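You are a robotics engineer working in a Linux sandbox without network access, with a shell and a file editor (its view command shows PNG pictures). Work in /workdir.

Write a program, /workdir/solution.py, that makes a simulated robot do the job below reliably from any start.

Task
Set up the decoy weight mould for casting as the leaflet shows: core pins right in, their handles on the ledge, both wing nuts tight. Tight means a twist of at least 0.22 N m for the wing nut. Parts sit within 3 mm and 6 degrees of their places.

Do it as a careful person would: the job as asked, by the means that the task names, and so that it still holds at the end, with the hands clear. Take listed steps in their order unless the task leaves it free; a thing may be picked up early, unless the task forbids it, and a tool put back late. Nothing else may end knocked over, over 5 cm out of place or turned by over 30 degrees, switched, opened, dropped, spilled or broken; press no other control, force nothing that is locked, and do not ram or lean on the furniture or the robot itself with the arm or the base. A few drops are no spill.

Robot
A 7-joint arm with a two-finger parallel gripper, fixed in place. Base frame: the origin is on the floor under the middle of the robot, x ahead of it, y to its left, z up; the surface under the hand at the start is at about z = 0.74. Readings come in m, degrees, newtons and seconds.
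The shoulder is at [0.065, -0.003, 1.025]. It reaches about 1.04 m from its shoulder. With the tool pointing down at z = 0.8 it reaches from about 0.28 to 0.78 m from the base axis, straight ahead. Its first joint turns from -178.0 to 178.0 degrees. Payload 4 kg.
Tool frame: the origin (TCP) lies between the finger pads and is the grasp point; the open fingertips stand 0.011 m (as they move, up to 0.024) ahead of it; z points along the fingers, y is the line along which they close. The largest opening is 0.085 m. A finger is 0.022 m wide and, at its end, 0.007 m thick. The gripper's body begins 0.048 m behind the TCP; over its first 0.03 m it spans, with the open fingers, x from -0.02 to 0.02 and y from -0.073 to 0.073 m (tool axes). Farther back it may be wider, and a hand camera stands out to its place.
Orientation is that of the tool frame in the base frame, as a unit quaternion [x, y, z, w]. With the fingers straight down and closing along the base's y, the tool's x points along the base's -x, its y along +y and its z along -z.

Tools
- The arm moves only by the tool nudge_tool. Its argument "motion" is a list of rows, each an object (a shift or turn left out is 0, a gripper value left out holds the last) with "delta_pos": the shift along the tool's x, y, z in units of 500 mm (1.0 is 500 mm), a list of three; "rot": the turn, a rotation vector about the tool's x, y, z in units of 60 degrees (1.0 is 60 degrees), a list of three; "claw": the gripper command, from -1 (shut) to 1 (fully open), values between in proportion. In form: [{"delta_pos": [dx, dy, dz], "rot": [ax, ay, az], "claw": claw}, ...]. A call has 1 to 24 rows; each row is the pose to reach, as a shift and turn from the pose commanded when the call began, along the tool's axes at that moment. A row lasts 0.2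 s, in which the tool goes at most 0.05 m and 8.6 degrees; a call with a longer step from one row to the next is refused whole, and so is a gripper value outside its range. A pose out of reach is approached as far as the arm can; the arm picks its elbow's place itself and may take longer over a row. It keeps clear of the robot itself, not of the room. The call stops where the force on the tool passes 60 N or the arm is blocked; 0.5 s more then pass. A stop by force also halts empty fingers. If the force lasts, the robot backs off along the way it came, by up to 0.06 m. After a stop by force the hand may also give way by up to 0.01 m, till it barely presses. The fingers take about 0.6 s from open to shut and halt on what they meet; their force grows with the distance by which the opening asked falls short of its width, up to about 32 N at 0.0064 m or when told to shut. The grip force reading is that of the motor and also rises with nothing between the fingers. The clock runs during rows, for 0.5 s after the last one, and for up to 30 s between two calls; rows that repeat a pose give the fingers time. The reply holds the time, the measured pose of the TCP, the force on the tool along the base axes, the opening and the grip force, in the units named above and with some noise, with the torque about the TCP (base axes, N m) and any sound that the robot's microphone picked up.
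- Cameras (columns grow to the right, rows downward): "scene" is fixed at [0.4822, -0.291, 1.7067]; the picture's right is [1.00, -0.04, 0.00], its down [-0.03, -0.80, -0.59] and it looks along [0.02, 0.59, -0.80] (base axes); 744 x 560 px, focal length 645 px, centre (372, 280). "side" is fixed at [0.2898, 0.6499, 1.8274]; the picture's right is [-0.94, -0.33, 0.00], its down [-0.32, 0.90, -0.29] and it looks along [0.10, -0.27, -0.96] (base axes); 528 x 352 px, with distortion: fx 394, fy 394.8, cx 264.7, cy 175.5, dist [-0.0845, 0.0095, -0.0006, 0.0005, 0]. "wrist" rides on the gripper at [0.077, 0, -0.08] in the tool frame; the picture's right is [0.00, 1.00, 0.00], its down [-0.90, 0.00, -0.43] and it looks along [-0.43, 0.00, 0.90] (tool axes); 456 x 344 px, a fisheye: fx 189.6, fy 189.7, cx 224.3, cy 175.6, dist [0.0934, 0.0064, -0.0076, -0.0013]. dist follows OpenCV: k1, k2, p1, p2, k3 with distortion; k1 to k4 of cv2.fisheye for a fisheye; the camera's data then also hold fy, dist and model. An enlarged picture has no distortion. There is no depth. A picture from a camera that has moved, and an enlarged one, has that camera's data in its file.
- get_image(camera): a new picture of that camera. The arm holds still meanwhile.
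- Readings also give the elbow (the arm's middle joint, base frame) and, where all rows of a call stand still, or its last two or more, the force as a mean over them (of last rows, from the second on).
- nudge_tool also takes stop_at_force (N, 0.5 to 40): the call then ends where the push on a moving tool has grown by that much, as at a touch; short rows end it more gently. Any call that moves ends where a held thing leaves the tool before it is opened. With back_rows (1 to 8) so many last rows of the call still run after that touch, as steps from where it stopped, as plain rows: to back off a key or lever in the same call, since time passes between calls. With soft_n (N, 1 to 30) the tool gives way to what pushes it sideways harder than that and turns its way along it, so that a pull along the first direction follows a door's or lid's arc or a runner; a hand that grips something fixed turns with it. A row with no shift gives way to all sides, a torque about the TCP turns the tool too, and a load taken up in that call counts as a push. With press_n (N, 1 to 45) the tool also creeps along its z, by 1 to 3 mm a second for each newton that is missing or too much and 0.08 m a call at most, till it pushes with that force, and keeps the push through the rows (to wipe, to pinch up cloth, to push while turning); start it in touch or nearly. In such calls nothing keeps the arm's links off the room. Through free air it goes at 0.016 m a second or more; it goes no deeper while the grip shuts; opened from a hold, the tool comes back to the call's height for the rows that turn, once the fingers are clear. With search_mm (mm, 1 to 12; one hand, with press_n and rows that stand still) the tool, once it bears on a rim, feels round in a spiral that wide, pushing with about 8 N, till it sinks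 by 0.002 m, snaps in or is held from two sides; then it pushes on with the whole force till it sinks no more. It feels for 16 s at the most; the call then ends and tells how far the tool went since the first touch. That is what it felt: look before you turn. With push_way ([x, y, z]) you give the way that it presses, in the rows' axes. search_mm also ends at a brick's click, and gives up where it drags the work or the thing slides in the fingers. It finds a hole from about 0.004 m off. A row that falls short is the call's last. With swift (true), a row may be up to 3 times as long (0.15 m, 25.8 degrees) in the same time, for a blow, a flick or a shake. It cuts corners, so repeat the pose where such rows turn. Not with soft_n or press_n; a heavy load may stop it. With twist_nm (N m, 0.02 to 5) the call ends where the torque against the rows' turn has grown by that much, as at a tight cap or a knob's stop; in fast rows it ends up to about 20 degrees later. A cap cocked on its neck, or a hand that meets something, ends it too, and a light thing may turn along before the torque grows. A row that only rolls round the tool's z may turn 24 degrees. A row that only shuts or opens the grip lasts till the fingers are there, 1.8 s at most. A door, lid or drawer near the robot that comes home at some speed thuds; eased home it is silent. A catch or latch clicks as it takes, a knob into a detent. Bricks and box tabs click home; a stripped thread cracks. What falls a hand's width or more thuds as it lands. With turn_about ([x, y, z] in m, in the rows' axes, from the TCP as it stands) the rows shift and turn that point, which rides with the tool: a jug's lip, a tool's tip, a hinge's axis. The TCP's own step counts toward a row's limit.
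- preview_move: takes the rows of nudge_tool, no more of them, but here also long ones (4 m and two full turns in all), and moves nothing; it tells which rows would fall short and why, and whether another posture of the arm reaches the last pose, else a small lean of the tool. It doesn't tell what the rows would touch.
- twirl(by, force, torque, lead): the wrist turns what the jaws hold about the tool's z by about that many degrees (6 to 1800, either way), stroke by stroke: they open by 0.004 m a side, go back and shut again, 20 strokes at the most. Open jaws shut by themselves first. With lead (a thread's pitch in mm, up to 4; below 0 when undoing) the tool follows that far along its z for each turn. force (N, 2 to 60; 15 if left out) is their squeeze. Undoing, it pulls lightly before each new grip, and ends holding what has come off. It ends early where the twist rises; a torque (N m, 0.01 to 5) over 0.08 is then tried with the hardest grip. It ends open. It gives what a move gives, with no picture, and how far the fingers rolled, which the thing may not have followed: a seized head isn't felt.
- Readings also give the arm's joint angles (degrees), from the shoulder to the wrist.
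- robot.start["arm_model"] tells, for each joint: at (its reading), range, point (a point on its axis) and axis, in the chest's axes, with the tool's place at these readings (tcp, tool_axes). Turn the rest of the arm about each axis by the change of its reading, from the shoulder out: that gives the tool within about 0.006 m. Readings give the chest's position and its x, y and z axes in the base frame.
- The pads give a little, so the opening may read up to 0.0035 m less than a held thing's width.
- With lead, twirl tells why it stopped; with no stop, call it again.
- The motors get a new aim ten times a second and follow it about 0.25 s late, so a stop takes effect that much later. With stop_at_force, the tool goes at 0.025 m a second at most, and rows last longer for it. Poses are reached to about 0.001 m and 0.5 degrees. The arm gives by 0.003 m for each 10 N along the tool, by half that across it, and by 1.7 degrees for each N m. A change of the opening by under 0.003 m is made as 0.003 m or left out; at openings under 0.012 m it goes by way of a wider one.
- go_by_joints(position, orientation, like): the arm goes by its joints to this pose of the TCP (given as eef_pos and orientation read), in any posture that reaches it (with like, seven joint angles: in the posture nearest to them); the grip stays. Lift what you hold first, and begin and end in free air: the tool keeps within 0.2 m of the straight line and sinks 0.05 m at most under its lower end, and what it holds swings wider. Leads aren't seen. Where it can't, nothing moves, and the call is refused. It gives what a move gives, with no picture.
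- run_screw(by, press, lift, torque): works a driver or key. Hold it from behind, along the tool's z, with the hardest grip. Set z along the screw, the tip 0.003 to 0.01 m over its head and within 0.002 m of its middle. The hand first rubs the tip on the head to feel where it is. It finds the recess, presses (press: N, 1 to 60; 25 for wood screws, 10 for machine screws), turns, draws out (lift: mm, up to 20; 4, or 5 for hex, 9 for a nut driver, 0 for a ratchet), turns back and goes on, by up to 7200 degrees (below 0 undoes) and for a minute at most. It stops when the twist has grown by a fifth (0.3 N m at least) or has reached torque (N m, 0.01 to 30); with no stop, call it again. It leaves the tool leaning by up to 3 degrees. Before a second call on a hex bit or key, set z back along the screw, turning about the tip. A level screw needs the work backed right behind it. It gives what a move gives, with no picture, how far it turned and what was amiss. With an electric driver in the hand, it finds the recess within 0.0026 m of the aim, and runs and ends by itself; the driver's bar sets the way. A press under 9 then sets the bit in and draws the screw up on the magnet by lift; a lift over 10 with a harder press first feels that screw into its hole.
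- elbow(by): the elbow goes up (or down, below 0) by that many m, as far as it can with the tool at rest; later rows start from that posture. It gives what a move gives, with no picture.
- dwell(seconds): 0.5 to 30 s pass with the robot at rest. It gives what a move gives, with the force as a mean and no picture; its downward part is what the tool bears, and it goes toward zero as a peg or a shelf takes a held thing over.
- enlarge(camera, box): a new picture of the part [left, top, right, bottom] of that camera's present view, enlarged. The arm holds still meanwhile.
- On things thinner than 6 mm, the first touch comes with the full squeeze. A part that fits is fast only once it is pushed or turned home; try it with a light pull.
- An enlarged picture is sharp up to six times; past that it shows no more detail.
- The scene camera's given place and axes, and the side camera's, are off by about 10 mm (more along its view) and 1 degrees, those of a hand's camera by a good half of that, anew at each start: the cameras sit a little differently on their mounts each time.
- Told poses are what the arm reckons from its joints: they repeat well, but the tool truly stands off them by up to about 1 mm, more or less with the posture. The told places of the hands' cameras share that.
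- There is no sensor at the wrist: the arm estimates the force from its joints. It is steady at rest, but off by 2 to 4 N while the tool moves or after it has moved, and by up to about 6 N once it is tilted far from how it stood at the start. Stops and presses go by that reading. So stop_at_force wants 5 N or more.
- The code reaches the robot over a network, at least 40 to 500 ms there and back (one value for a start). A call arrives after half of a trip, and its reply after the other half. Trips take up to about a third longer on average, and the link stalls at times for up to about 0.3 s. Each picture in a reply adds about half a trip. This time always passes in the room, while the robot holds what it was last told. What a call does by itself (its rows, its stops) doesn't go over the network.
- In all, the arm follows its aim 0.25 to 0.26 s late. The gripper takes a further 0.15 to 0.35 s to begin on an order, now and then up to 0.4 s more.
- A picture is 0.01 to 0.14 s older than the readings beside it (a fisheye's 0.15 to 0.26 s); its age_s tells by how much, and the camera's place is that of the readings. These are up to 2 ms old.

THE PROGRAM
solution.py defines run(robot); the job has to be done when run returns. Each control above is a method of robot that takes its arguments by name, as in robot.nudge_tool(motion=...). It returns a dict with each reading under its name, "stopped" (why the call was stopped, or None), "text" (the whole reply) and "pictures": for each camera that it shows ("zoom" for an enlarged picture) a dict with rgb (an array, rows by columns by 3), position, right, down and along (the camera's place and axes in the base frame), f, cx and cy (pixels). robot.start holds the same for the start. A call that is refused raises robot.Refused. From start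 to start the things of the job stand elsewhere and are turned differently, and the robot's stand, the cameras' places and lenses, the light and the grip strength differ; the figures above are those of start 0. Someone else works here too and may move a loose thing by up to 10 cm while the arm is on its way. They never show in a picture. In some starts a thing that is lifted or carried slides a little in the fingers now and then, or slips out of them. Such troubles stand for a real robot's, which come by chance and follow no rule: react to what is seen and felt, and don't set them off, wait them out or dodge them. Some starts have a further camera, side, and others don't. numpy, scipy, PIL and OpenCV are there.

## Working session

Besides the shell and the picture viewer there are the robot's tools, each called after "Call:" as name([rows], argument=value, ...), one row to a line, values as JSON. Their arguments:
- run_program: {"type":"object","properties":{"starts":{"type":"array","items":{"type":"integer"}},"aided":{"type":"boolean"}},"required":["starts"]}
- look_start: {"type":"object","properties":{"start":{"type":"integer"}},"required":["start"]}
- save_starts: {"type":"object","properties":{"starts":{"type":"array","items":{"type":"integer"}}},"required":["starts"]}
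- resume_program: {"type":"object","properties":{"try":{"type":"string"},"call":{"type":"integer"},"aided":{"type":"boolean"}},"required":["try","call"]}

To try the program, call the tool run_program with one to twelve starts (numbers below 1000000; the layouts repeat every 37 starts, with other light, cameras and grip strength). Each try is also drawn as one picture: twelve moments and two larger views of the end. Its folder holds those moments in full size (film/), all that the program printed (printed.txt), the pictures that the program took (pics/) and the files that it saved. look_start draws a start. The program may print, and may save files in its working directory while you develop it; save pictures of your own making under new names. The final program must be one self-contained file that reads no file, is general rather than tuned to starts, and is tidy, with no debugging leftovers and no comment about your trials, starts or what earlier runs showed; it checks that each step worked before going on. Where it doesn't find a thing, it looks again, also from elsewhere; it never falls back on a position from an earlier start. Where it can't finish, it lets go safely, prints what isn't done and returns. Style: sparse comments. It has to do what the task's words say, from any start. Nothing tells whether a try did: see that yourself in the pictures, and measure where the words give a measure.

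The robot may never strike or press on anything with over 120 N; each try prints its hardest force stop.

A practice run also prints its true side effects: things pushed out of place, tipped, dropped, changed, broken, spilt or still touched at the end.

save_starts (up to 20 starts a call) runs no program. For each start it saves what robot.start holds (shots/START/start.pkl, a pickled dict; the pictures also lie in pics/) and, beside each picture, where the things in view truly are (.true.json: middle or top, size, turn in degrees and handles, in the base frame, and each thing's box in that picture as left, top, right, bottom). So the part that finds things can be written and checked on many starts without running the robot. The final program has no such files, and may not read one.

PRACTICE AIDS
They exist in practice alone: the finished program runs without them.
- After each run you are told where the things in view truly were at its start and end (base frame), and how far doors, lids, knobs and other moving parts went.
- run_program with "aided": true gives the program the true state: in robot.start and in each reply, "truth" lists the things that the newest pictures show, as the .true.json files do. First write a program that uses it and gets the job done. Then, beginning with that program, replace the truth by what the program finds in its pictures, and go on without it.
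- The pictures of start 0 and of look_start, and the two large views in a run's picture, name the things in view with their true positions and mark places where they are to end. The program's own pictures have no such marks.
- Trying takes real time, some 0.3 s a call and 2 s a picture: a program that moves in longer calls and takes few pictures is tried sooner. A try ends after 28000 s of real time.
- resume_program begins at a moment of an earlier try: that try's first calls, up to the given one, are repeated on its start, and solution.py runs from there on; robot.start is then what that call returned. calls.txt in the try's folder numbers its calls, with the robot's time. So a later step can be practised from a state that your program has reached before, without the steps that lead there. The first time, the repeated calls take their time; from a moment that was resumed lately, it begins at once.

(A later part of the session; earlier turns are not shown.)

```bash
cd /workdir; cat src/e_arm.py src/f_room.py src/g_cell.py
```

```text
def fingertip(width):
    """How far the fingertips stand ahead of the TCP at this opening."""
    return np.sqrt(0.05715 ** 2 - (width / 2 - 0.0052) ** 2) - 0.0331


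def wrist_of(pose):
    return pose.p - HAND * pose.R[:, 2]


def attitude(pose):
    """The tool's lean, and its roll from having the camera face away from the robot."""
    lean = swing(-EZ, pose.R[:, 2])
    return lean, wrap(bearing(turn(-lean) @ pose.R[:, 0]) - bearing(wrist_of(pose) - SHOULDER))


def reachable(pose, reach=REACH):
    """Whether the arm gets there with the elbow up, the wrist bent downward and the hand clear of the body."""
    out = wrist_of(pose) - SHOULDER
    d = np.linalg.norm(out)
    if not 0.255 < d < reach or np.hypot(*out[:2]) < 0.17 or apart(pose.p, BODY) < 0.27:
        return False
    droop = np.arccos((d * d + FOREARM ** 2 - UPPER_ARM ** 2) / (2 * d * FOREARM))
    hinge = unit(np.cross(EZ, out))
    forearm = turn(droop * hinge) @ out / d
    return forearm @ pose.R[:, 2] > np.cos(112 * DEG) and np.cross(hinge, forearm) @ pose.R[:, 2] > 0.12


def strain(pose):
    """The mean arm of the loads on the shoulder while the hand bears the mould top."""
    return 0.545 * apart(wrist_of(pose), SHOULDER) + 0.455 * apart(pose.p, SHOULDER)


class Arm:
    """Motion and pictures. Poses are in the frame in which the hand camera's place is told."""

    def __init__(self, robot):
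        self.robot = robot
        self.lens = robot.start['pictures']['wrist']
        self.fix = np.zeros(6)
        self.bias, self.offsets = np.zeros(3), []
        self.read(robot.start)
        self.claw = 1.0 if self.width > 0.08 else -1.0
        self.note(View(self.lens))
        self.aim = self.pose

    def read(self, reply):
        self.reply = reply
        self.pose = Pose(np.array(reply['eef_pos']) - self.bias, Rotation.from_quat(reply['orientation']).as_matrix())
        self.width = reply['gripper_width']
        self.force = np.array(reply.get('mean force', reply['wrist_force']))
        self.twist = reply['ft_torque'][2]
        self.stopped = reply['stopped']
        _STATE['t'] = reply['t']  #DBG
        return reply

    def note(self, view):
        self.offsets.append(np.array(self.reply['eef_pos']) - view.tool.p)
        self.bias = np.median(self.offsets, 0)
        self.pose = view.tool

    def call(self, name, **arguments):
        _tick()  #DBG
        self.last = getattr(self.robot, name)(**arguments); return self.last  #DBG
        return getattr(self.robot, name)(**arguments)

    def rows(self, poses, loaded=False, **options):
        """Runs through the poses; False if it was stopped. loaded: a touch may hold the arm off its last aim."""
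        origin = self.aim if loaded else self.pose
        for first in range(0, len(poses), 24):
            steps = [origin.inv() * pose for pose in poses[first:first + 24]]
            motion = [{'delta_pos': (s.p / 0.5).tolist(), 'rot': (rotvec(s.R) / (60 * DEG)).tolist(),
                       'claw': self.claw} for s in steps]
            self.read(self.call('nudge_tool', motion=motion, **options))
            self.aim = origin = poses[first + len(steps) - 1]
            dbg('rows', len(steps), options or '', 'to', origin.p, 'err', np.round((self.pose.p - origin.p) * 1e3, 1), np.round(rotvec(self.pose.R @ origin.R.T) / DEG, 1), 'F', self.force, 'T', np.array(self.reply['ft_torque']), 'w', self.width, 'q', np.round(self.reply['joint angles']).astype(int)[[2, 3, 5, 6]], (self.stopped or '').split(';')[0], [l for l in self.reply['text'].split('\n') if not l.startswith(('t:', 'eef', 'orient', 'wrist_f', 'ft_', 'grip', 'joint', 'elbow', 'chest', 'mean', 'stop'))] or '')  #DBG
            if self.stopped or 'press_n' in options:
                on_line = "row's line" in (self.stopped or '')
                self.aim = Pose([*origin.p[:2], self.pose.p[2]], self.pose.R) if on_line else self.pose
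            if self.stopped:
                return False
        return True

    def line(self, goal, step=0.04, rest=0, **options):
        start = self.pose
        n = int(max(np.linalg.norm(goal.p - start.p) / step, np.linalg.norm(rotvec(goal.R @ start.R.T)) / (8 * DEG))) + 1
        return self.rows([between(start, goal, (i + 1) / n) for i in range(n)] + [goal] * rest, **options)

    def set_claw(self, width):
        self.claw = float(np.clip(2 * width / OPEN - 1, -1, 1))

    def grip(self, width):
        self.set_claw(width)
        self.rows([self.aim] * 3, loaded=True)

    def rise(self, by, step=0.01, **options):
        return self.line(self.pose.shifted(by * EZ), step, **options)

    def is_at(self, pose):
        return np.linalg.norm(self.pose.p - pose.p) < 0.006 and np.linalg.norm(rotvec(self.pose.R @ pose.R.T)) < 3 * DEG

    def plain_posture(self):
        """Draws back into free air and takes the elbow-up posture, with the camera facing away from the robot."""
        if self.pose.p[2] < BENCH + 0.2:
            self.line(within_reach(self.pose.shifted(0.08 * EZ)), 0.03)
            self.line(within_reach(Pose([*self.pose.p[:2], BENCH + 0.25], self.pose.R)))
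        for r, height, most in ((0.42, 0.3, 80), (0.5, 0.35, 45), (0.35, 0.4, 0)):
            out = np.clip(bearing(self.pose.p - SHOULDER), -most * DEG, most * DEG)
            goal = SHOULDER * [1, 1, 0] + r * heading(out) + (BENCH + height) * EZ
            try:
                self.read(self.call('go_by_joints', position=goal.tolist(), like=[out / DEG, 15, 0, 85, 0, 80, 0],
                                    orientation=Rotation.from_matrix(downward(out)).as_quat().tolist()))
                break
            except self.robot.Refused:
                self.line(Pose(goal, self.pose.R))
        self.aim = self.pose
        dbg('plain posture', np.array(self.reply['joint angles']))  #DBG

    def mend_posture(self):
        """Brings back an elbow that has swung aside, or a wrist that has flipped over."""
        if abs(self.reply['joint angles'][2]) > 25 and self.pose.R[2, 2] < -0.8:
            self.read(self.call('elbow', by=0.3))
            dbg('elbow', np.array(self.reply['joint angles']))  #DBG
        if abs(self.reply['joint angles'][2]) > 60 or self.reply['joint angles'][5] < 0:
            self.plain_posture()

    def picture(self, camera, box):
        box = [int(round(float(b))) for b in box]
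        return self.call('enlarge', camera=camera, box=box)['pictures']['zoom']

    def look(self, point, half):
        """An enlarged hand-camera view of about half (m) to each side of the point."""
        q = (self.pose * Pose(CAM_AT, CAM_AXES) * Pose(self.fix[:3], turn(self.fix[3:]))).local(point)
        angle = np.arctan2(np.hypot(*q[:2]), q[2])
        radius = angle * (1 + sum(k * angle ** (2 * i + 2) for i, k in enumerate(self.lens['dist'])))
        centre = np.array([self.lens['cx'], self.lens['cy']]) + self.lens['f'] * radius * unit(q[:2])
        size = np.array(self.lens['rgb'].shape[1::-1])
        side = np.clip(self.lens['f'] * np.arctan2(half, np.linalg.norm(q)), 34, 150)
        centre = np.clip(centre, side, size - side)
        view = View(self.picture('wrist', np.r_[centre - side, centre + side]), self.fix)
        self.note(view)
        dbg_view(view, point=np.array(point), half=half, width=self.width)  #DBG
        return view
def hand_balls(width):
    """Spheres (x, y, z, radius) that fill the hand at this opening."""
    tip, y = fingertip(width), width / 2
    balls = [(0, 0, -0.075, 0.027), (-0.038, 0, -0.125, 0.024), (0.08, 0, -0.095, 0.027), (0, 0, -HAND, 0.06)]
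    balls += [(0, 0, z, 0.04) for z in (-0.11, -0.15, -0.19, -0.24)]
    for s in (-1, 1):
        balls += [(x, s * (y + 0.0033), tip - z, 0.0033) for x in (-0.0078, 0, 0.0078) for z in (0.0033, 0.009)]
        balls += [(x, s * (y + 0.006), tip - z, 0.006) for x in (-0.006, 0, 0.006) for z in (0.015, 0.025, 0.035)]
        balls += [(x, s * (y + 0.018), tip - 0.052, 0.014) for x in (-0.006, 0.006)]
        balls += [(0, s * 0.052, -0.065, 0.021), (0.058, s * 0.025, -0.16, 0.028)]
    return np.array(balls)


def fingers(tool, width):
    """The fingers as solids, for what they hide."""
    tip, y = fingertip(width), width / 2
    return [part.at(tool) for s in PAIR for part in (box(0.0115, 0.004, tip - 0.04, tip, (0, s * (y + 0.0035))),
                                                     box(0.0115, 0.007, tip - 0.04, tip - 0.01, (0, s * (y + 0.007))),
                                                     box(0.02, 0.018, -0.07, tip - 0.037, (0, s * (y + 0.016))))]


def clearance(poses, balls, solids, floor=-1.0):
    """The least gap, at each pose, between the spheres and the solids or the floor."""
    points = np.stack([pose(balls[:, :3]) for pose in poses])
    gap = points[..., 2] - floor
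    for solid in solids:
        gap = np.minimum(gap, solid.distance(points))
    return (gap - balls[:, 3]).min(1)


def within_reach(pose):
    """The pose, moved towards or away from the robot just as far as the arm needs."""
    out = wrist_of(pose) - SHOULDER
    r = np.hypot(*out[:2])
    limits = np.sqrt(np.maximum(np.array([0.265, REACH + 0.002]) ** 2 - out[2] ** 2, 0.18 ** 2))
    return pose.shifted((np.clip(r, *limits) - r) * heading(bearing(out)))


def gap_between(a, b):
    """How far the hand and what it holds go, at the most, from pose a to pose b."""
    return max(np.linalg.norm(b.p - a.p), 0.1 * np.linalg.norm(rotvec(b.R @ a.R.T)))


def spaced(poses, step):
    """Poses along the same way, but evenly spread: a step or 8 degrees apart at the most."""
    cost = np.cumsum([0] + [max(gap_between(a, b) / step, np.linalg.norm(rotvec(b.R @ a.R.T)) / (8 * DEG), 1e-6)
                            for a, b in zip(poses, poses[1:])])
    marks = np.interp(np.linspace(0, cost[-1], int(cost[-1]) + 2), cost, np.arange(len(poses))).clip(0, len(poses) - 1.000001)
    return [between(poses[int(t)], poses[int(t) + 1], t % 1) for t in marks]


def route(start, goal, roll, bow):
    """Poses from the start to the goal, round the robot and with an inward bow."""
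    (lean0, _), (lean1, roll1) = attitude(start), attitude(goal)
    a, b = start.p - SHOULDER, goal.p - SHOULDER
    yaw0 = bearing(wrist_of(start) - SHOULDER) + roll
    yaw1 = yaw0 + roll1 - roll + wrap(bearing(wrist_of(goal) - SHOULDER) - bearing(wrist_of(start) - SHOULDER))

    def across(t):
        r = np.hypot(*a[:2]) * (1 - t) + np.hypot(*b[:2]) * t - bow * np.sqrt(4 * t * (1 - t))
        p = SHOULDER + r * heading(bearing(a) + t * wrap(bearing(b) - bearing(a))) + (a[2] + t * (b[2] - a[2])) * EZ
        return within_reach(Pose(p, downward(yaw0 + t * (yaw1 - yaw0), lean0 + t * (lean1 - lean0))))

    return spaced([across(t) for t in np.linspace(0, 1, 41)], 0.01)


def lifted(poses, balls, solids, margin, ends):
    """How much each pose must rise for a way between the ends' heights that keeps the margin and is nowhere steep."""
    along = np.cumsum([0] + [gap_between(a, b) for a, b in zip(poses, poses[1:])])
    rise, close = np.zeros(len(poses)), np.arange(len(poses))
    rise[[0, -1]] = np.maximum(ends - np.array([poses[0].p[2], poses[-1].p[2]]), 0)
    for step in [0.006] * 10 + [0.02] * 5 + [0.2]:
        close = close[clearance([poses[i].shifted(rise[i] * EZ) for i in close], balls, solids) < margin[close]]
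        if not len(close):
            break
        rise[close] += step
    return (rise - np.abs(along - along[:, None])).max(1)
class Cell:
    """The arm, and what it has seen of the bench."""

    def __init__(self, robot):
        self.arm = Arm(robot)
        self.bench = BENCH
        self.base = self.leaflet = self.grey = None
        self.things = []
        self.held, self.inside, self.squeezed = None, None, 0.0
        self.lost = self.before = None
        self.spots = np.zeros((0, 3))
        self.most_strain, self.dice = STRAIN, np.random.default_rng(0)

    def solids(self, but=None):
        return [solid for thing in self.things if thing not in (but, self.held) for solid in thing.shape()]

    def balls(self, *widths):
        """Spheres that fill the hand and what it holds."""
        balls = [hand_balls(width) for width in widths]
        if self.held is not None:
            balls += [solid.at(self.inside).balls() for solid in self.held.solids]
        return np.vstack(balls)

    def level(self, point, but=None):
        """The height of what lies under a point."""
        line = np.array([*point[:2], self.bench]) + np.arange(0, 0.05, 0.0005)[:, None] * EZ
        solids = [s for t in self.things if t is not but and isinstance(t, (Base, Block, Top)) for s in t.shape()]
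        return max([self.bench] + [z for solid in solids for z in line[solid.distance(line) < 0, 2]])

    def way(self, goal, width):
        """Rows to the pose by a free way. What is held goes slowly and low, and little of the way over the mould."""
        arm, solids, mould = self.arm, self.solids(), self.base.pose if self.base else Pose([9, 9, 0])
        balls = self.balls(arm.width, width or arm.width)
        floor, margin, step = (0.017, 0.012, 0.01) if self.held else (0.045, 0.018, 0.04)
        joint = arm.reply['joint angles'][6] * DEG
        roll = joint + wrap(attitude(arm.pose)[1] - joint)
        ends, options = [arm.pose, goal], []
        tight = clearance(ends, balls, solids) - 0.001
        for bow in (0, 0.05, -0.05, 0.1, 0.18, 0.28):
            poses = route(arm.pose, goal, roll, bow)
            above = clearance(poses, balls, [], self.bench + floor)
            poses = [pose.shifted(-z * EZ) for pose, z in zip(poses, above if self.held else np.minimum(above, 0))]
            wanted = [min(margin, *(t + 0.5 * apart(pose.p, end.p) for t, end in zip(tight, ends))) for pose in poses]
            rise = lifted(poses, balls, solids, np.array(wanted), [end.p[2] for end in ends])
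            places = mould.local([pose.p for pose in poses])
            risky = (self.base.solids[0].distance(places * [1, 1, 0] - 0.02 * EZ) < 0.02) | (places[:, 1] < -0.23) if self.held else 0
            cost = np.sum(0.003 + rise + 0.05 * risky)
            options.append((cost, [within_reach(pose.shifted(z * EZ)) for pose, z in zip(poses, rise)]))
            if not self.held and rise.max() < 0.05:
                break
        poses = min(options, key=lambda option: option[0])[1]
        dbg('travel gap', np.round([o[0] for o in options], 2), 'top', max(p.p[2] for p in poses) - self.bench)  #DBG
        legs = [[arm.pose, poses[0]], poses, [poses[-1], goal]]
        return [pose for leg, size in zip(legs, (0.6, 1, 0.6)) if leg is poses or gap_between(*leg) > 0.002
                for pose in spaced(leg, size * step)[1:] + leg[-1:]] + [goal]

    def travel(self, goal, width=None):
        arm = self.arm
        arm.mend_posture()
        for attempt in range(2):
            poses = self.way(goal, width)
            if width is not None:
                arm.set_claw(width)
            arm.rows(poses)
            self.keep()
            if arm.is_at(goal):
                return
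            if arm.stopped or arm.force[2] > 8:
                break
            arm.plain_posture()
        arm.rise(0.03, loaded=True)
        raise Trouble('the arm was stopped on its way')

    def keep(self):
        """Raises if what was held has left the fingers."""
        arm, thing = self.arm, self.held
        if thing is not None and arm.width < max(self.squeezed - 0.005, 0.002):
            self.held, self.lost = None, (getattr(thing, 'kind', type(thing)), arm.pose.p)
            self.forget(thing)
            arm.rise(0.04, rest=8)
            raise Trouble(f'a {thing.name} slipped out of the fingers')

    def forget(self, thing):
        self.things = [other for other in self.things if other is not thing]

    def viewpoint(self, point, distance, roll=0.0):
        """A free tool pose whose camera sees the point from about straight above, or None."""
        out, solids, balls = bearing(point - SHOULDER), self.solids(), self.balls(OPEN)
        sight = CAM_AT + distance * np.array([-np.sin(12 * DEG), 0, np.cos(12 * DEG)])
        options = itertools.product((0, 6, 12, 18, 24, 32, 40, 50, 60, -10, -20), (0, 30, -30, 60, -60, 90, -90))
        for lean, extra in sorted(options, key=lambda o: abs(o[0]) + abs(o[1]) / 2):
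            R = downward(out + roll + extra * DEG, lean * DEG * np.cross(heading(out), EZ))
            pose = Pose(point - R @ sight, R)
            if (reachable(pose, REACH - 0.005) and abs(attitude(pose)[1]) < 160 * DEG
                    and clearance([pose], balls, solids, self.bench + 0.025)[0] > 0.015):
                return pose
        return None

    def view(self, point, distance, half, roll=0.0):
        for extra in (0, 0.03, 0.07):
            pose = self.viewpoint(point, distance + extra, roll)
            if pose is not None:
                self.travel(pose, OPEN)
                return self.arm.look(point, half)
        return None

    def glimpses(self):
        """Wide views in which to seek the mould: by the fixed camera, then by the hand's from high up."""
        arm = self.arm
        height, width = arm.robot.start['pictures']['scene']['rgb'].shape[:2]
        yield View(arm.picture('scene', [0, 0, width, height]))
        start = bearing(arm.pose.p - SHOULDER)
        for step in (0, -35, 35, -70, 70):
            out = heading(start + step * DEG)
            self.travel(Pose(SHOULDER + 0.45 * out + 0.05 * EZ, downward(bearing(out), 20 * DEG * np.cross(out, EZ))))
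            yield arm.look(SHOULDER * [1, 1, 0] + 0.62 * out + BENCH * EZ, 0.4)

    def find_mould(self):
        self.arm.plain_posture()
        for view in self.glimpses():
            score, pose = spot_base(view, [0.3, 0, BENCH + FACE], 0.75, 0.005, np.arange(0, 360, 7.5) * DEG)
            dbg('base', score, pose.p)  #DBG
            if score < 0.3:
                continue
            base = self.base = Base(pose)
            base.pose, _ = fit_pose([view], base.outline, pose, [0.005, 0.005, 0, 0, 0, 0.08], (4, 3, 2, 2))
            score, foot = spot_leaflet(view, base.pose)
            foot = base.pose.inv() * foot if score > 0.2 else flat([0, 0.14, -FACE])
            self.leaflet = Leaflet(base.pose * foot)
            self.things = [base, self.leaflet]
            base.done = self.leaflet.done = True
            if self.calibrate(foot):
                return
        raise Trouble('the mould was not found')

    def calibrate(self, foot):
        """Finds the mould's pose and the hand camera's error from views of the mould and of the finger pads."""
        arm, base, guess, views, found = self.arm, self.base, self.base.pose, [], []
        sigma = np.array([0.005] * 3 + [0.01] * 3 + [0.05, 0.05, 0.002, 0.001, 0.001, 0.1])
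        marks = base.outline(EZ)[::8, :3]

        def misfit(x):
            for v in views:
                v.correct(x[:6])
            points = guess.nudged(x[6:])(marks)
            return np.concatenate([x / sigma] + [(v.px(points) - uv).ravel() for v, uv in zip(views, found)])

        def adopt(x):
            arm.fix, base.pose = x[:6], guess.nudged(x[6:])
            self.leaflet.pose, self.bench = base.pose * foot, base.pose.p[2] - FACE

        for distance, roll in ((0.25, 0), (0.19, -80), (0.19, 80), (0.17, 0)):
            view = self.view(base.pose.p, distance, 0.125 if views else 0.16, roll * DEG)
            if view is None:
                continue
            yaws = bearing(base.pose.R[:, 0]) + np.arange(-9, 10, 1.5) * DEG
            start = base.pose if views else spot_base(view, base.pose.p, 0.22, 0.002, yaws)[1]
            fits = [snap(view, base.outline, start.shifted(rise * EZ), [0.004, 0.004, 0.006, 0.01, 0.01, 0.02], 0.014)
                    for rise in (0, -0.007, 0.007)]
            pose, share = max(fits, key=lambda fit: fit[1])
            dbg('base view', [round(f[1], 2) for f in fits], pose.p)  #DBG
            if share > 0.5:
                views.append(view)
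                found.append(view.px(pose(marks)))
                x = least_squares(misfit, np.zeros(12), x_scale=sigma).x
                adopt(x)
            elif not views:
                return False
        if len(views) < 3:
            return False
        face = base.pose(frame(0.1, 0.021, 0, 0.01)[:, :3])
        self.grey = np.median(views[-1].sample(tones(views[-1]), views[-1].px(face)), 0)
        self.travel(self.viewpoint(base.pose([0, -0.1, 0]), 0.2) or arm.pose, 0.026)
        arm.grip(0.026)
        hand = arm.look(arm.pose([0.011, 0, 0.003]), 0.03)
        pads = placed(pads_outline(arm.width), hand.tool)
        shapes = [base.outline(base.pose.local(v.cam.p)) for v in views]

        def outlines(x):
            for v in views + [hand]:
                v.correct(x[:6])
            return [placed(s, guess.nudged(x[6:])) for s in shapes] + [pads]

        best = 0.5, x
        for rise in (0, -0.0015, 0.0015, -0.003, 0.003):
            start = x + np.r_[-rise * CAM_AXES[2], 0, 0, 0, 0, 0, rise, 0, 0, 0]
            y, _ = fit_edges(views + [hand], outlines, sigma, (6, 4, 3, 2, 2), start)
            offset, strength = hand.seek(*traced(hand, pads), 3)
            best = max(best, (np.mean((np.abs(offset) < 1.5) & (strength > 3)), y), key=lambda pair: pair[0])
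            dbg('fix', best[0], np.round(y * 1e3, 1))  #DBG
            if best[0] > 0.8:
                break
        adopt(best[1])
        return True

    def stations(self):
        """Points of the bench over which to look, in the order of a round that begins near the mould."""
        mould, order = self.base.pose, [self.arm.pose.p]
        points = mould([[x, y, -FACE] for y in (-0.16, 0.06, 0.28, -0.38) for x in np.arange(-2, 3) * 0.22])
        sheet = self.leaflet.pose.local(points)
        points = [p for p, q in zip(points, sheet) if 0.27 < apart(p, SHOULDER) < 1.05
                  and (q[1] < 0.02 or abs(q[0]) > Leaflet.half)]
        while points:
            points.sort(key=lambda p: apart(p, order[-1]) + 2 * max(apart(p, mould.p), 0.3)
                        + (abs(mould.local(p)[1] + 0.05) > 0.2))
            order.append(points.pop(0))
        return order[1:]

    def loose(self, kind):
        return [thing for thing in self.things if isinstance(thing, kind) and not thing.done]

    def missing(self, kind):
        return kind.count - sum(isinstance(thing, kind) and thing.done for thing in self.things)

    def scan(self, view, middle, half):
        """Brings the list of loose things up to date from a view; gives those that it shows."""
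        maps, eye, fresh = colours(view, self.grey), view.cam.p, []
        cover = fingers(view.tool, self.arm.width) + [s for thing in self.things if thing.done for s in thing.shape()]
        for kind in KINDS:
            found = []
            for index in range(len(kind.rests) if self.missing(kind) else 0):
                for thing in spot(view, maps, kind, index, self.bench, middle, 1.4 * half):
                    around = view.px(arc(thing.middle(), 1.3 * kind.size + 0.012, 24)[:, :3])
                    around = around[view.inside(around)]
                    if (len(around) >= 8 and view.sample(maps['wood'], around).mean() > 0.4
                            and not hidden(thing.middle(), eye, cover, 0.004)):
                        self.settle(thing, eye)
                        rate(thing, view, maps)
                        found.append(thing)
            for old in self.loose(kind):
                if view.inside(view.px(old.middle()), 45) and not hidden(old.middle(), eye, cover, 0.004):
                    old.score = 0
            for thing in sorted(found, key=lambda t: 0.1 * t.rest - t.score):
                twins = [t for t in self.loose(kind) if apart(t.middle(), thing.middle()) < max(0.018, 1.5 * kind.size)]
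                if thing.score < 1.15 or hidden(thing.middle(), eye, cover, 0.002) or any(t in fresh for t in twins):
                    continue
                if kind is not Block:
                    cover += thing.shape()
                if all(twin.score < thing.score for twin in twins):
                    self.things = [t for t in self.things if t not in twins] + [thing]
                    fresh.append(thing)
            self.things = [t for t in self.things if t.done or t.score]
        self.note_spots(view, maps['wood'], middle)
        dbg('scan', view.n, [(t.name, t.rest, np.round(t.parts, 2).tolist(), _err(self, t)) for t in fresh])  #DBG
        return fresh

    def note_spots(self, view, wood, middle):
        """Keeps the points within easy reach where the view shows bare bench all round."""
        grid = np.array([[*(np.round(middle[:2] / 0.03) + ij) * 0.03, self.bench]
                         for ij in itertools.product(range(-5, 6), repeat=2)])
        uv = view.px(grid[:, None] + circles((0.012, 0), (0.03, 0), (0.05, 0), n=12)[:, :3])
        bare = (view.sample(wood, uv) * view.inside(uv)).mean(1) > 0.93
        self.spots = np.unique(np.vstack([self.spots] + [p for p in grid[bare] if 0.36 < apart(p, SHOULDER) < 0.67]), axis=0)

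    def settle(self, thing, eye):
        """Slides a thing along its line of sight onto what it lies on."""
        if isinstance(thing, (Top, Block)):
            return
        rise = self.level(thing.middle()) - self.bench
        if rise and not thing.rest and isinstance(thing, (Pin, Cup)):
            rise -= 0.009
        sight = eye - thing.pose(thing.height * EZ)
        thing.pose = thing.pose.shifted(sight * rise / sight[2])

    def enough(self, kind):
        return sum(thing.score > 1.35 for thing in self.loose(kind)) >= self.missing(kind)

    def survey(self):
        """Looks over the bench till all things are known."""
        for point in self.stations():
            if all(map(self.enough, KINDS)):
                return
            view = self.view(point, 0.3, 0.15)
            if view is not None:
                self.scan(view, point, 0.15)

    def overview(self):
        return self.view(self.base.pose([0, -0.01, 0]), 0.25, 0.15)

    def patch(self, kind, view, near, reach, before=None):
        """Points of the largest patch within reach of a point that looks like the kind but is no known thing, or None.

        On the mould, steel shows only as a change from a view before.
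        """
        maps, steel = colours(view, self.grey), kind.colour == 'steel'
        ground = [thing for thing in self.things if thing.done and thing is not self.leaflet]
        mould = view.covered([solid for thing in ground for solid in thing.shape()], 0.003)
        mask = maps[kind.colour] > 0.5
        if steel:
            mask = np.where(mould, before is not None and changed(view, before, self.base.pose.p[2]), mask)
        known = [self.leaflet] + [thing for thing in self.things if not thing.done and (steel or not isinstance(thing, Block))]
        known += [thing for thing in ground if not steel and (thing.colour == kind.colour or isinstance(thing, Cup))]
        mask &= ~view.covered([s for thing in known for s in thing.shape()] + fingers(view.tool, self.arm.width), 0.002)
        scale = view.f / np.linalg.norm(view.cam.p - near)
        mask = mask.astype(np.uint8)
        for step, size in ((cv2.MORPH_OPEN, 0.001), (cv2.MORPH_CLOSE, 0.005), (cv2.MORPH_OPEN, 0.003)):
            mask = cv2.morphologyEx(mask, step, cv2.getStructuringElement(cv2.MORPH_ELLIPSE, (int(size * scale) | 1,) * 2))
        count, labels, stats, centres = cv2.connectedComponentsWithStats(mask)
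        bench = np.maximum(maps['wood'], mould | view.covered(self.solids(), 0.003))
        for i in sorted(range(1, count), key=lambda i: -stats[i, cv2.CC_STAT_AREA]):
            level = self.bench
            for _ in range(2):
                level = self.level(view.hit(centres[i], level + 0.008))
            points = view.hit(np.argwhere(labels == i)[::5, ::-1], level + 0.008)
            middle = points.mean(0)
            area = stats[i, cv2.CC_STAT_AREA] * (view.cam.local(middle)[2] / view.f) ** 2
            around = view.sample(bench, view.px(arc(middle, 1.3 * kind.size + 0.02, 24)[:, :3]))
            if (kind.area / 2.5 < area < kind.area * 2.5 and apart(middle, near) < reach and around.mean() > 0.7
                    and view.inside(centres[i], 0.012 * scale)):
                dbg('patch', view.n, kind.name, round(area * 1e6), middle)  #DBG
                dbg_mark(view, points)  #DBG
                return points
        return None
```

```bash
cd /workdir; cat src/h_hand.py
```

```text
LEANS = np.array([0, 4, -4, 8, -8, 13, -13, 18, -18, 24, -22, 30, 37, 44, 52]) * DEG


def centred(hold, thing):
    """A thing's pose in the tool once the fingers have drawn it to their middle and squared it."""
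    point = hold(thing.hold.point)
    if thing.round:
        axis = hold.R[:, 2]
        R = turn(swing(axis, unit(axis * [1, 0, 1]))) @ hold.R
    else:
        across = max(hold.R.T[:2], key=lambda axis: abs(axis[1]))
        R = turn(swing(across, np.sign(across[1]) * EY)) @ hold.R
    return Pose(point * [1, 0, 1] - R @ thing.hold.point, R)


class Handler(Cell):
    """Picks things up and sets them down."""

    def grips(self, thing, lean):
        """Tool poses that hold the thing where it lies, leant about the closing line with the camera upward."""
        point, width, past = thing.hold
        point, upright = thing.pose(point), abs(thing.pose.R[2, 2]) > 0.8
        if thing.round and upright:
            yaws = np.arange(0, 360, 15) * DEG
        else:
            yaws = bearing(thing.pose.R[:, thing.axis if upright else 2]) + np.array([0, np.pi])
        side = -0.0066 * np.clip(lean / (25 * DEG), -1, 1) * upright
        low = max(point[2] - past, self.level(point, thing) + 0.001)
        anchor = np.array([*point[:2], low + (0.011 - abs(side)) * abs(np.sin(lean))])
        axes = [downward(yaw) @ turn(lean * EY) for yaw in yaws]
        return [Pose(anchor - R @ [side, 0, fingertip(width)], R) for R in axes]

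    def ranked(self, poses, thing, slack, rise, roll=0.0):
        """The poses that the hand can come down to from that high, opened by slack, as (cost, index)."""
        width = thing.hold.width
        usable = [i for i, pose in enumerate(poses) if abs(attitude(pose)[1]) < 155 * DEG
                  and all(reachable(pose.shifted(z * EZ), REACH - 0.004) for z in (0, rise))
                  and not (isinstance(thing, Top) and strain(pose) > self.most_strain)]
        if not usable:
            return []
        balls, solids = np.vstack([hand_balls(width), hand_balls(width + slack)]), self.solids(thing)
        gaps = np.min([clearance([poses[i].shifted(z * EZ) for i in usable], balls, solids, self.bench - 0.006)
                       for z in np.linspace(0, rise, 4)], 0)
        lowest = clearance([poses[i] for i in usable], balls[balls[:, 3] > 0.01], [], self.bench)
        return sorted((0.002 / gap + 0.2 * (attitude(poses[i])[1] - roll) ** 2, i)
                      for i, gap in zip(usable, np.minimum(gaps, lowest - 0.004)) if gap > 0.0005)

    def plan(self, thing, goals, rise, roll=0.0, most_lean=np.pi):
        """A grip that suits both the thing as it lies and one of the goals: the grip, its slack and the goal."""
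        for lean in LEANS[np.abs(LEANS) <= most_lean]:
            grips = self.grips(thing, lean)
            for slack in (0.018, 0.011, 0.006):
                options = []
                for cost, i in self.ranked(grips, thing, slack, 0.04)[:1 if len(grips) > 2 else 2]:
                    inside = thing.pose.inv() * grips[i]
                    places = self.ranked([goal * inside for goal in goals], thing, 0.005, rise, roll)
                    options += [(cost + more, i, j) for more, j in places[:1]]
                if options:
                    cost, i, j = min(options)
                    dbg('plan', thing.name, 'lean', lean / DEG, 'slack', slack, 'cost', cost)  #DBG
                    return grips[i], slack, goals[j]
        return None

    def bare_spots(self, thing, avoid=()):
        """A few bare spots of the bench, best first, clear of the points to avoid."""
        here = thing.middle()
        gaps = clearance([Pose(p) for p in self.spots], np.array([[0, 0, 0.01, 0]]), self.solids(thing))
        costs = [apart(p, here) + apart(p, self.base.pose.p) - 4 * min(gap, 0.09) + abs(apart(p, SHOULDER) - 0.55)
                 for p, gap in zip(self.spots, gaps)]
        spots = []
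        for p in self.spots[np.argsort(costs)]:
            if all(apart(p, q) > 0.08 for q in spots) and all(apart(p, q) > 0.15 for q in avoid):
                spots.append(p)
        return spots[:6]

    def resting_places(self, thing, spot, rest):
        out = bearing(spot - SHOULDER) - thing.axis * np.pi / 2
        yaws = (-70, 70, -35, 35) if rest else range(0, 360, 15) if thing.round or thing.rest else (0, -40, 40, -80, 80)
        goals = [flat(spot, out + yaw * DEG) * thing.rests[rest].pose for yaw in yaws]
        balls = np.vstack([solid.balls() for solid in thing.solids])
        return [goal for goal, gap in zip(goals, clearance(goals, balls, self.solids(thing))) if gap > 0.015]

    def shift(self, thing, above, avoid=()):
        """Brings the thing to a bare spot, upright if it can, where it is easier to take. False if there is no way."""
        for rest in (0, 1)[:1 + bool(thing.rest)]:
            for spot in self.bare_spots(thing, avoid):
                goals = self.resting_places(thing, spot, rest)
                plan = self.plan(thing, goals, 0.03) if goals else None
                if plan is not None:
                    if self.pick(thing, above, *plan[:2]):
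                        self.set_down(plan[2])
                        thing.rest = rest
                    return True
        return False

    def set_down(self, goal, deeper=0.002):
        tool = goal * self.inside.inv()
        self.travel(tool.shifted(0.017 * EZ))
        deeper = min(deeper, clearance([tool], hand_balls(self.arm.width), [], self.bench)[0])
        self.arm.line(tool.shifted(-deeper * EZ), 0.003, stop_at_force=6)
        self.keep()
        self.let_go()

    def put_back(self):
        """Sets the held thing down on a bare spot, tilted as it hangs, to be looked for again."""
        arm, thing = self.arm, self.held
        thing.pose = arm.pose * self.inside
        balls = np.vstack([solid.balls() for solid in thing.solids])
        for spot in self.bare_spots(thing):
            goals = [flat(spot, yaw * DEG) * Pose([0, 0, 0], thing.pose.R) for yaw in range(0, 360, 15)]
            goals = [goal.shifted(-clearance([goal], balls, [], self.bench) * EZ) for goal in goals]
            goals = [goal for goal, gap in zip(goals, clearance(goals, balls, self.solids())) if gap > 0.015]
            ranks = self.ranked([goal * self.inside.inv() for goal in goals], thing, 0.005, 0.03)
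            if ranks:
                self.set_down(goals[ranks[0][1]], 0.05)
                break
        else:
            arm.rise(-0.15, 0.004, stop_at_force=6)
            self.let_go()
        self.forget(thing)
        self.lost = getattr(thing, 'kind', type(thing)), thing.middle()

    def seen(self, view, thing):
        """The thing's edges, in the base frame, that the view shows."""
        edges = placed(thing.outline(thing.pose.local(view.cam.p)), thing.pose)
        edges = edges[view.inside(view.px(edges[:, :3]), 3)]
        cover = fingers(view.tool, self.arm.width) + self.solids(thing)
        if self.held not in (None, thing):
            cover += self.held.shape()
        return unhidden(edges, view.cam.p, cover)

    def close_in(self, thing, above, pose, width):
        """Goes to the pose and fixes the thing's place from there and the view above. False if it has been moved."""
        self.travel(pose, width)
        view = self.arm.look(thing.middle(), max(0.035, 1.9 * thing.size))
        shapes = [placed(self.seen(v, thing), thing.pose.inv()) for v in (above, view)]
        turning = 0.03 if thing.rests[thing.rest].period else 0
        start, share = snap(view, lambda eye: shapes[1], thing.pose, [0.001, 0.001, 0, 0, 0, turning], 0.004)
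        x, both = fit_edges([above, view], lambda x: [placed(s, thing.pose.nudged(x)) for s in shapes],
                            [0.001, 0.001, 0.002, 0, 0, turning], (10, 8, 6, 4, 3, 2))
        dbg('standoff', view.n, thing.name, 'snap', np.round((start.p - thing.pose.p) * 1e3, 2), share, 'both', np.round(x * 1e3, 2), both, _truth(self, thing))  #DBG
        if share > 0.2:
            thing.pose = thing.pose.nudged(x)
        return share > 0.2

    def pick(self, thing, above, grip, slack):
        """Takes the thing, which the view above shows. False if it is no longer there or isn't caught."""
        relative = thing.pose.inv() * grip
        return (self.close_in(thing, above, grip.shifted(0.04 * EZ), max(thing.hold.width + slack, 0.045))
                and self.take(thing, thing.pose * relative, slack, 0.02))

    def take(self, thing, grip, slack, lift):
        """Comes down from above the grip, shuts the fingers and lifts. False if the thing doesn't come along."""
        arm, width = self.arm, thing.hold.width + slack
        arm.set_claw(width)
        arm.line(grip.shifted(max(lift, 0.022) * EZ), rest=2)
        if arm.line(grip, 0.006, rest=1, stop_at_force=8) or isinstance(thing, Stray):
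            low, self.inside = arm.pose, centred(arm.pose.inv() * thing.pose, thing)
            arm.grip(0)
            dbg('gripped', arm.width, 'off', np.round(grip.local(arm.pose.p) * 1e3, 2))  #DBG
            if thing.caught(arm.width):
                self.held, self.squeezed = thing, arm.width
                arm.rise(lift, 0.005, loaded=True, stop_at_force=20)
                self.keep()
                if arm.pose.p[2] > low.p[2] + lift - 0.006:
                    return True
                self.held, self.most_strain = None, self.most_strain - 0.01
                arm.line(low, 0.006, loaded=True)
            arm.grip(width)
        arm.rise(0.04, loaded=True)
        return False

    def gather(self, kind, patch):
        """Takes what covers the patch, however it lies, and lays it on a bare spot."""
        self.lost = kind, patch.mean(0)
        options = [(Stray(kind, patch + rise * EZ, yaw), rise) for yaw in np.arange(0, 180, 10) * DEG
                   for rise in np.arange(0, 0.03, 0.004)]
        options = [(stray.hold.width + rise + 0.02 * abs(lean) - 0.4 * slack + 0.003 * self.dice.random(), stray, lean, slack)
                   for stray, rise in options for lean in LEANS[::2] for slack in (0.02, 0.012, 0.007)
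                   if stray.hold.width + slack < OPEN]
        for _, stray, lean, slack in sorted(options, key=lambda option: option[0]):
            grips = self.grips(stray, lean)
            for _, i in self.ranked(grips, stray, slack, 0.05):
                dbg('gather', kind.name, 'width', stray.hold.width, 'z', stray.pose.p[2] - self.bench, 'lean', lean / DEG, 'slack', slack)  #DBG
                self.travel(grips[i].shifted(0.05 * EZ), stray.hold.width + slack)
                if self.take(stray, grips[i], slack, 0.05):
                    self.put_back()
                return
        raise Trouble(f'a {kind.name} lies where the fingers have no room')

    def examine(self, kind, point, lenience=0.0):
        """Looks at the point from close above. Gives the view, and a thing that rests squarely there or else its patch."""
        half, reach = max(0.075, 2.2 * kind.size), max(0.03, 1.5 * kind.size)
        for old in self.loose(kind):
            if apart(old.middle(), point) < 0.012:
                self.forget(old)
        view = self.view(point, max(0.18, 1.6 * half), half)
        if view is None:
            return None, None, None
        for thing in self.scan(view, point, half):
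            if isinstance(thing, kind) and apart(thing.middle(), point) < reach:
                if thing.score > 1.4 - lenience and thing.share > kind.sure - lenience:
                    return view, thing, None
                self.forget(thing)
        return view, None, self.patch(kind, view, point, reach)

    def search(self, kind, near):
        """Looks from the point outward till all things of the kind are known. Gives the patch of one that lies awry."""
        near = np.array([*near[:2], self.bench])
        around = sorted(self.stations(), key=lambda point: apart(point, near))
        for point in [near, None] + around:
            on_mould = point is None
            point = self.base.pose.p if on_mould else point
            view = self.overview() if on_mould else self.view(point, 0.25 if point is near else 0.3, 0.15)
            if view is None:
                continue
            leads = [t.middle() for t in self.scan(view, point, 0.15) if isinstance(t, kind) and t.score <= 1.35]
            patch = None if self.enough(kind) else self.patch(kind, view, point, 0.25, self.before if on_mould else None)
            if patch is not None and on_mould and kind.colour == 'steel':
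                return patch
            for lead in leads + ([] if patch is None else [patch.mean(0)]):
                patch = None if self.enough(kind) else self.examine(kind, lead, 0.03)[2]
                if patch is not None:
                    return patch
            if self.enough(kind):
                break
        return None

    def retrieve(self):
        """Finds the thing that was lost, and brings it onto the bench if it lies anywhere else."""
        for attempt in range(4):
            kind, near = self.lost
            patch = self.search(kind, near)
            if patch is None:
                break
            self.gather(kind, patch)
        if not self.loose(kind):
            raise Trouble(f'a {kind.name} was not found')
        self.lost = None

    def find(self, kind, near):
        """A loose thing of the kind, freshly seen from close above, and that view."""
        for attempt in range(6):
            if self.loose(kind):
                guess = min(self.loose(kind), key=lambda t: apart(t.middle(), near) - min(t.score, 1.35) * 5)
                view, thing, patch = self.examine(kind, guess.middle(), 0.03 * attempt)
                if thing is not None:
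                    return thing, view
                if patch is not None:
                    self.gather(kind, patch)
                elif guess.score < 1.35 and self.loose(kind):
                    continue
                near = guess.middle()
            self.lost = self.lost or (kind, near)
            near = self.lost[1]
            self.retrieve()
        raise Trouble(f'a {kind.name} could not be made out')

    def in_hand(self):
        """Looks how the held thing sits, and takes over a slide. False if it can't be made out."""
        arm, thing = self.arm, self.held
        thing.pose = arm.pose * self.inside
        view = arm.look(thing.middle(), max(0.028, 1.9 * thing.size))
        pivot = Pose(self.inside(thing.hold.point))
        edges = placed(self.seen(view, thing), (view.tool * pivot).inv())
        x, share = fit_edges([view], lambda x: [placed(edges, view.tool * pivot.nudged(x))],
                             [0.002, 0.0005, 0.002, 0.01, 0.06, 0.01], (12, 10, 8, 6, 4, 3, 2))
        dbg('in hand', view.n, thing.name, np.round(x[:3] * 1e3, 2), np.round(x[3:] / DEG, 1), share, _truth(self, thing))  #DBG
        dbg_mark(view, placed(edges, view.tool * pivot.nudged(x)))  #DBG
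        if np.linalg.norm(x[:3]) > 0.0016 or abs(x[4]) * max(thing.size, 0.015) > 0.001:
            self.inside = pivot.nudged(x * [1, 0, 1, 0, 1, 0]) * pivot.inv() * self.inside
        thing.pose = arm.pose * self.inside
        return share > thing.sure

    def let_go(self):
        arm, thing = self.arm, self.held
        thing.pose, self.held = arm.pose * self.inside, None
        arm.grip(max(arm.width, thing.hold.width) + 0.005)
        arm.rise(0.04, loaded=True)

    def slides(self, top, hooked):
        """Ways to slide the top, hooked by its far side or held by its near end, as lists of its pose and the tool's."""
        outward = top.pose.R[:, int(hooked)]
        start = flat(top.pose.p, bearing(outward * (outward @ (top.pose.p - SHOULDER))))

        def tool(pose, lean):
            R = downward(0) @ turn(lean * EY)
            tip = [0.026 + 0.0165 * np.tan(lean), 0, 0.0055] if hooked else [-0.075, 0, 0.006]
            return pose * Pose(tip - R @ [-0.011, 0, fingertip(0.08 if hooked else 0.052)], R)

        def least(pose, leans):
            return next((a for a in leans if reachable(tool(pose, a).shifted([0.012, 0, 0.05] @ pose.R.T), REACH - 0.004)), None)

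        first = least(start, np.arange(8, 60, 2) * DEG)
        for curve, aside in itertools.product((0, 4, -4, 8, -8), (0,) if hooked else (0, 0.6, -0.6)):
            pose, lean, path = start, first, []
            while lean is not None and len(path) < 23:
                path.append((pose * start.inv() * top.pose, tool(pose, lean)))
                pose = pose * flat(-0.01 * heading(aside), 0.01 * curve)
                lean = least(pose, [max(lean - 2 * DEG * hooked, 8 * DEG), lean])
            yield path

    def draw_nearer(self, top, above):
        """Slides the top to where it can be lifted. Gives the thing that is in the way, if any, and that way."""
        def awkward(pose):
            grips = [(lean, grip) for lean in np.arange(0, 25, 6) * DEG for grip in self.grips(Top(pose), lean)]
            return min(lean + 30 * max(np.linalg.norm(wrist_of(grip) - SHOULDER) - 0.71, strain(grip) - self.most_strain + 0.015, 0)
                       for lean, grip in grips)

        arm, options = self.arm, []
        for hooked, width in ((False, 0.07), (True, 0.08)):
            for path in filter(None, self.slides(top, hooked)):
                poses, tools = zip(*path)
                gaps = {thing: np.minimum(clearance(poses, top.solids[0].balls(), thing.shape()),
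                                          clearance(tools, hand_balls(width), thing.shape()))
                        for thing in self.things if thing is not top}
                for n in range(3, len(path) + 1, 2):
                    blocker = min(gaps, key=lambda thing: gaps[thing][1:n].min())
                    gap = gaps[blocker][1:n].min()
                    blocked = gap < min(0.01, max(gaps[blocker][0], 0.003))
                    if blocked and (blocker.done or isinstance(blocker, Block)):
                        break
                    cost = awkward(poses[n - 1]) + 0.015 * n + blocked + 0.1 * hooked + 0.002 / max(gap, 0.01)
                    options.append((cost, poses[:n], tools[:n], hooked, width, blocker if blocked else None))
        if not options:
            raise Trouble('the mould top is out of reach')
        cost, poses, tools, hooked, width, blocker = min(options, key=lambda option: option[0])
        dbg('draw', cost, len(poses), 'hooked', hooked, blocker and blocker.name)  #DBG
        if blocker is not None:
            return blocker, [pose.p for pose in poses]
        behind = tools[0].shifted(0.012 * hooked * heading(bearing(tools[0].R[:, 0])))
        if self.close_in(top, above, behind.shifted(0.05 * EZ), width):
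            fix = top.pose * poses[0].inv()
            if arm.line(fix * behind, 0.006, stop_at_force=8):
                arm.grip(width if hooked else 0)
                arm.rows([fix * tool for tool in tools], stop_at_force=25)
                top.pose = arm.pose * tools[-1].inv() * poses[-1]
                arm.grip(width)
                arm.line(arm.pose.shifted(0.006 * hooked * heading(bearing(arm.pose.R[:, 0]))), loaded=True)
            arm.rise(0.05, 0.02, loaded=True)
        return None, []
```

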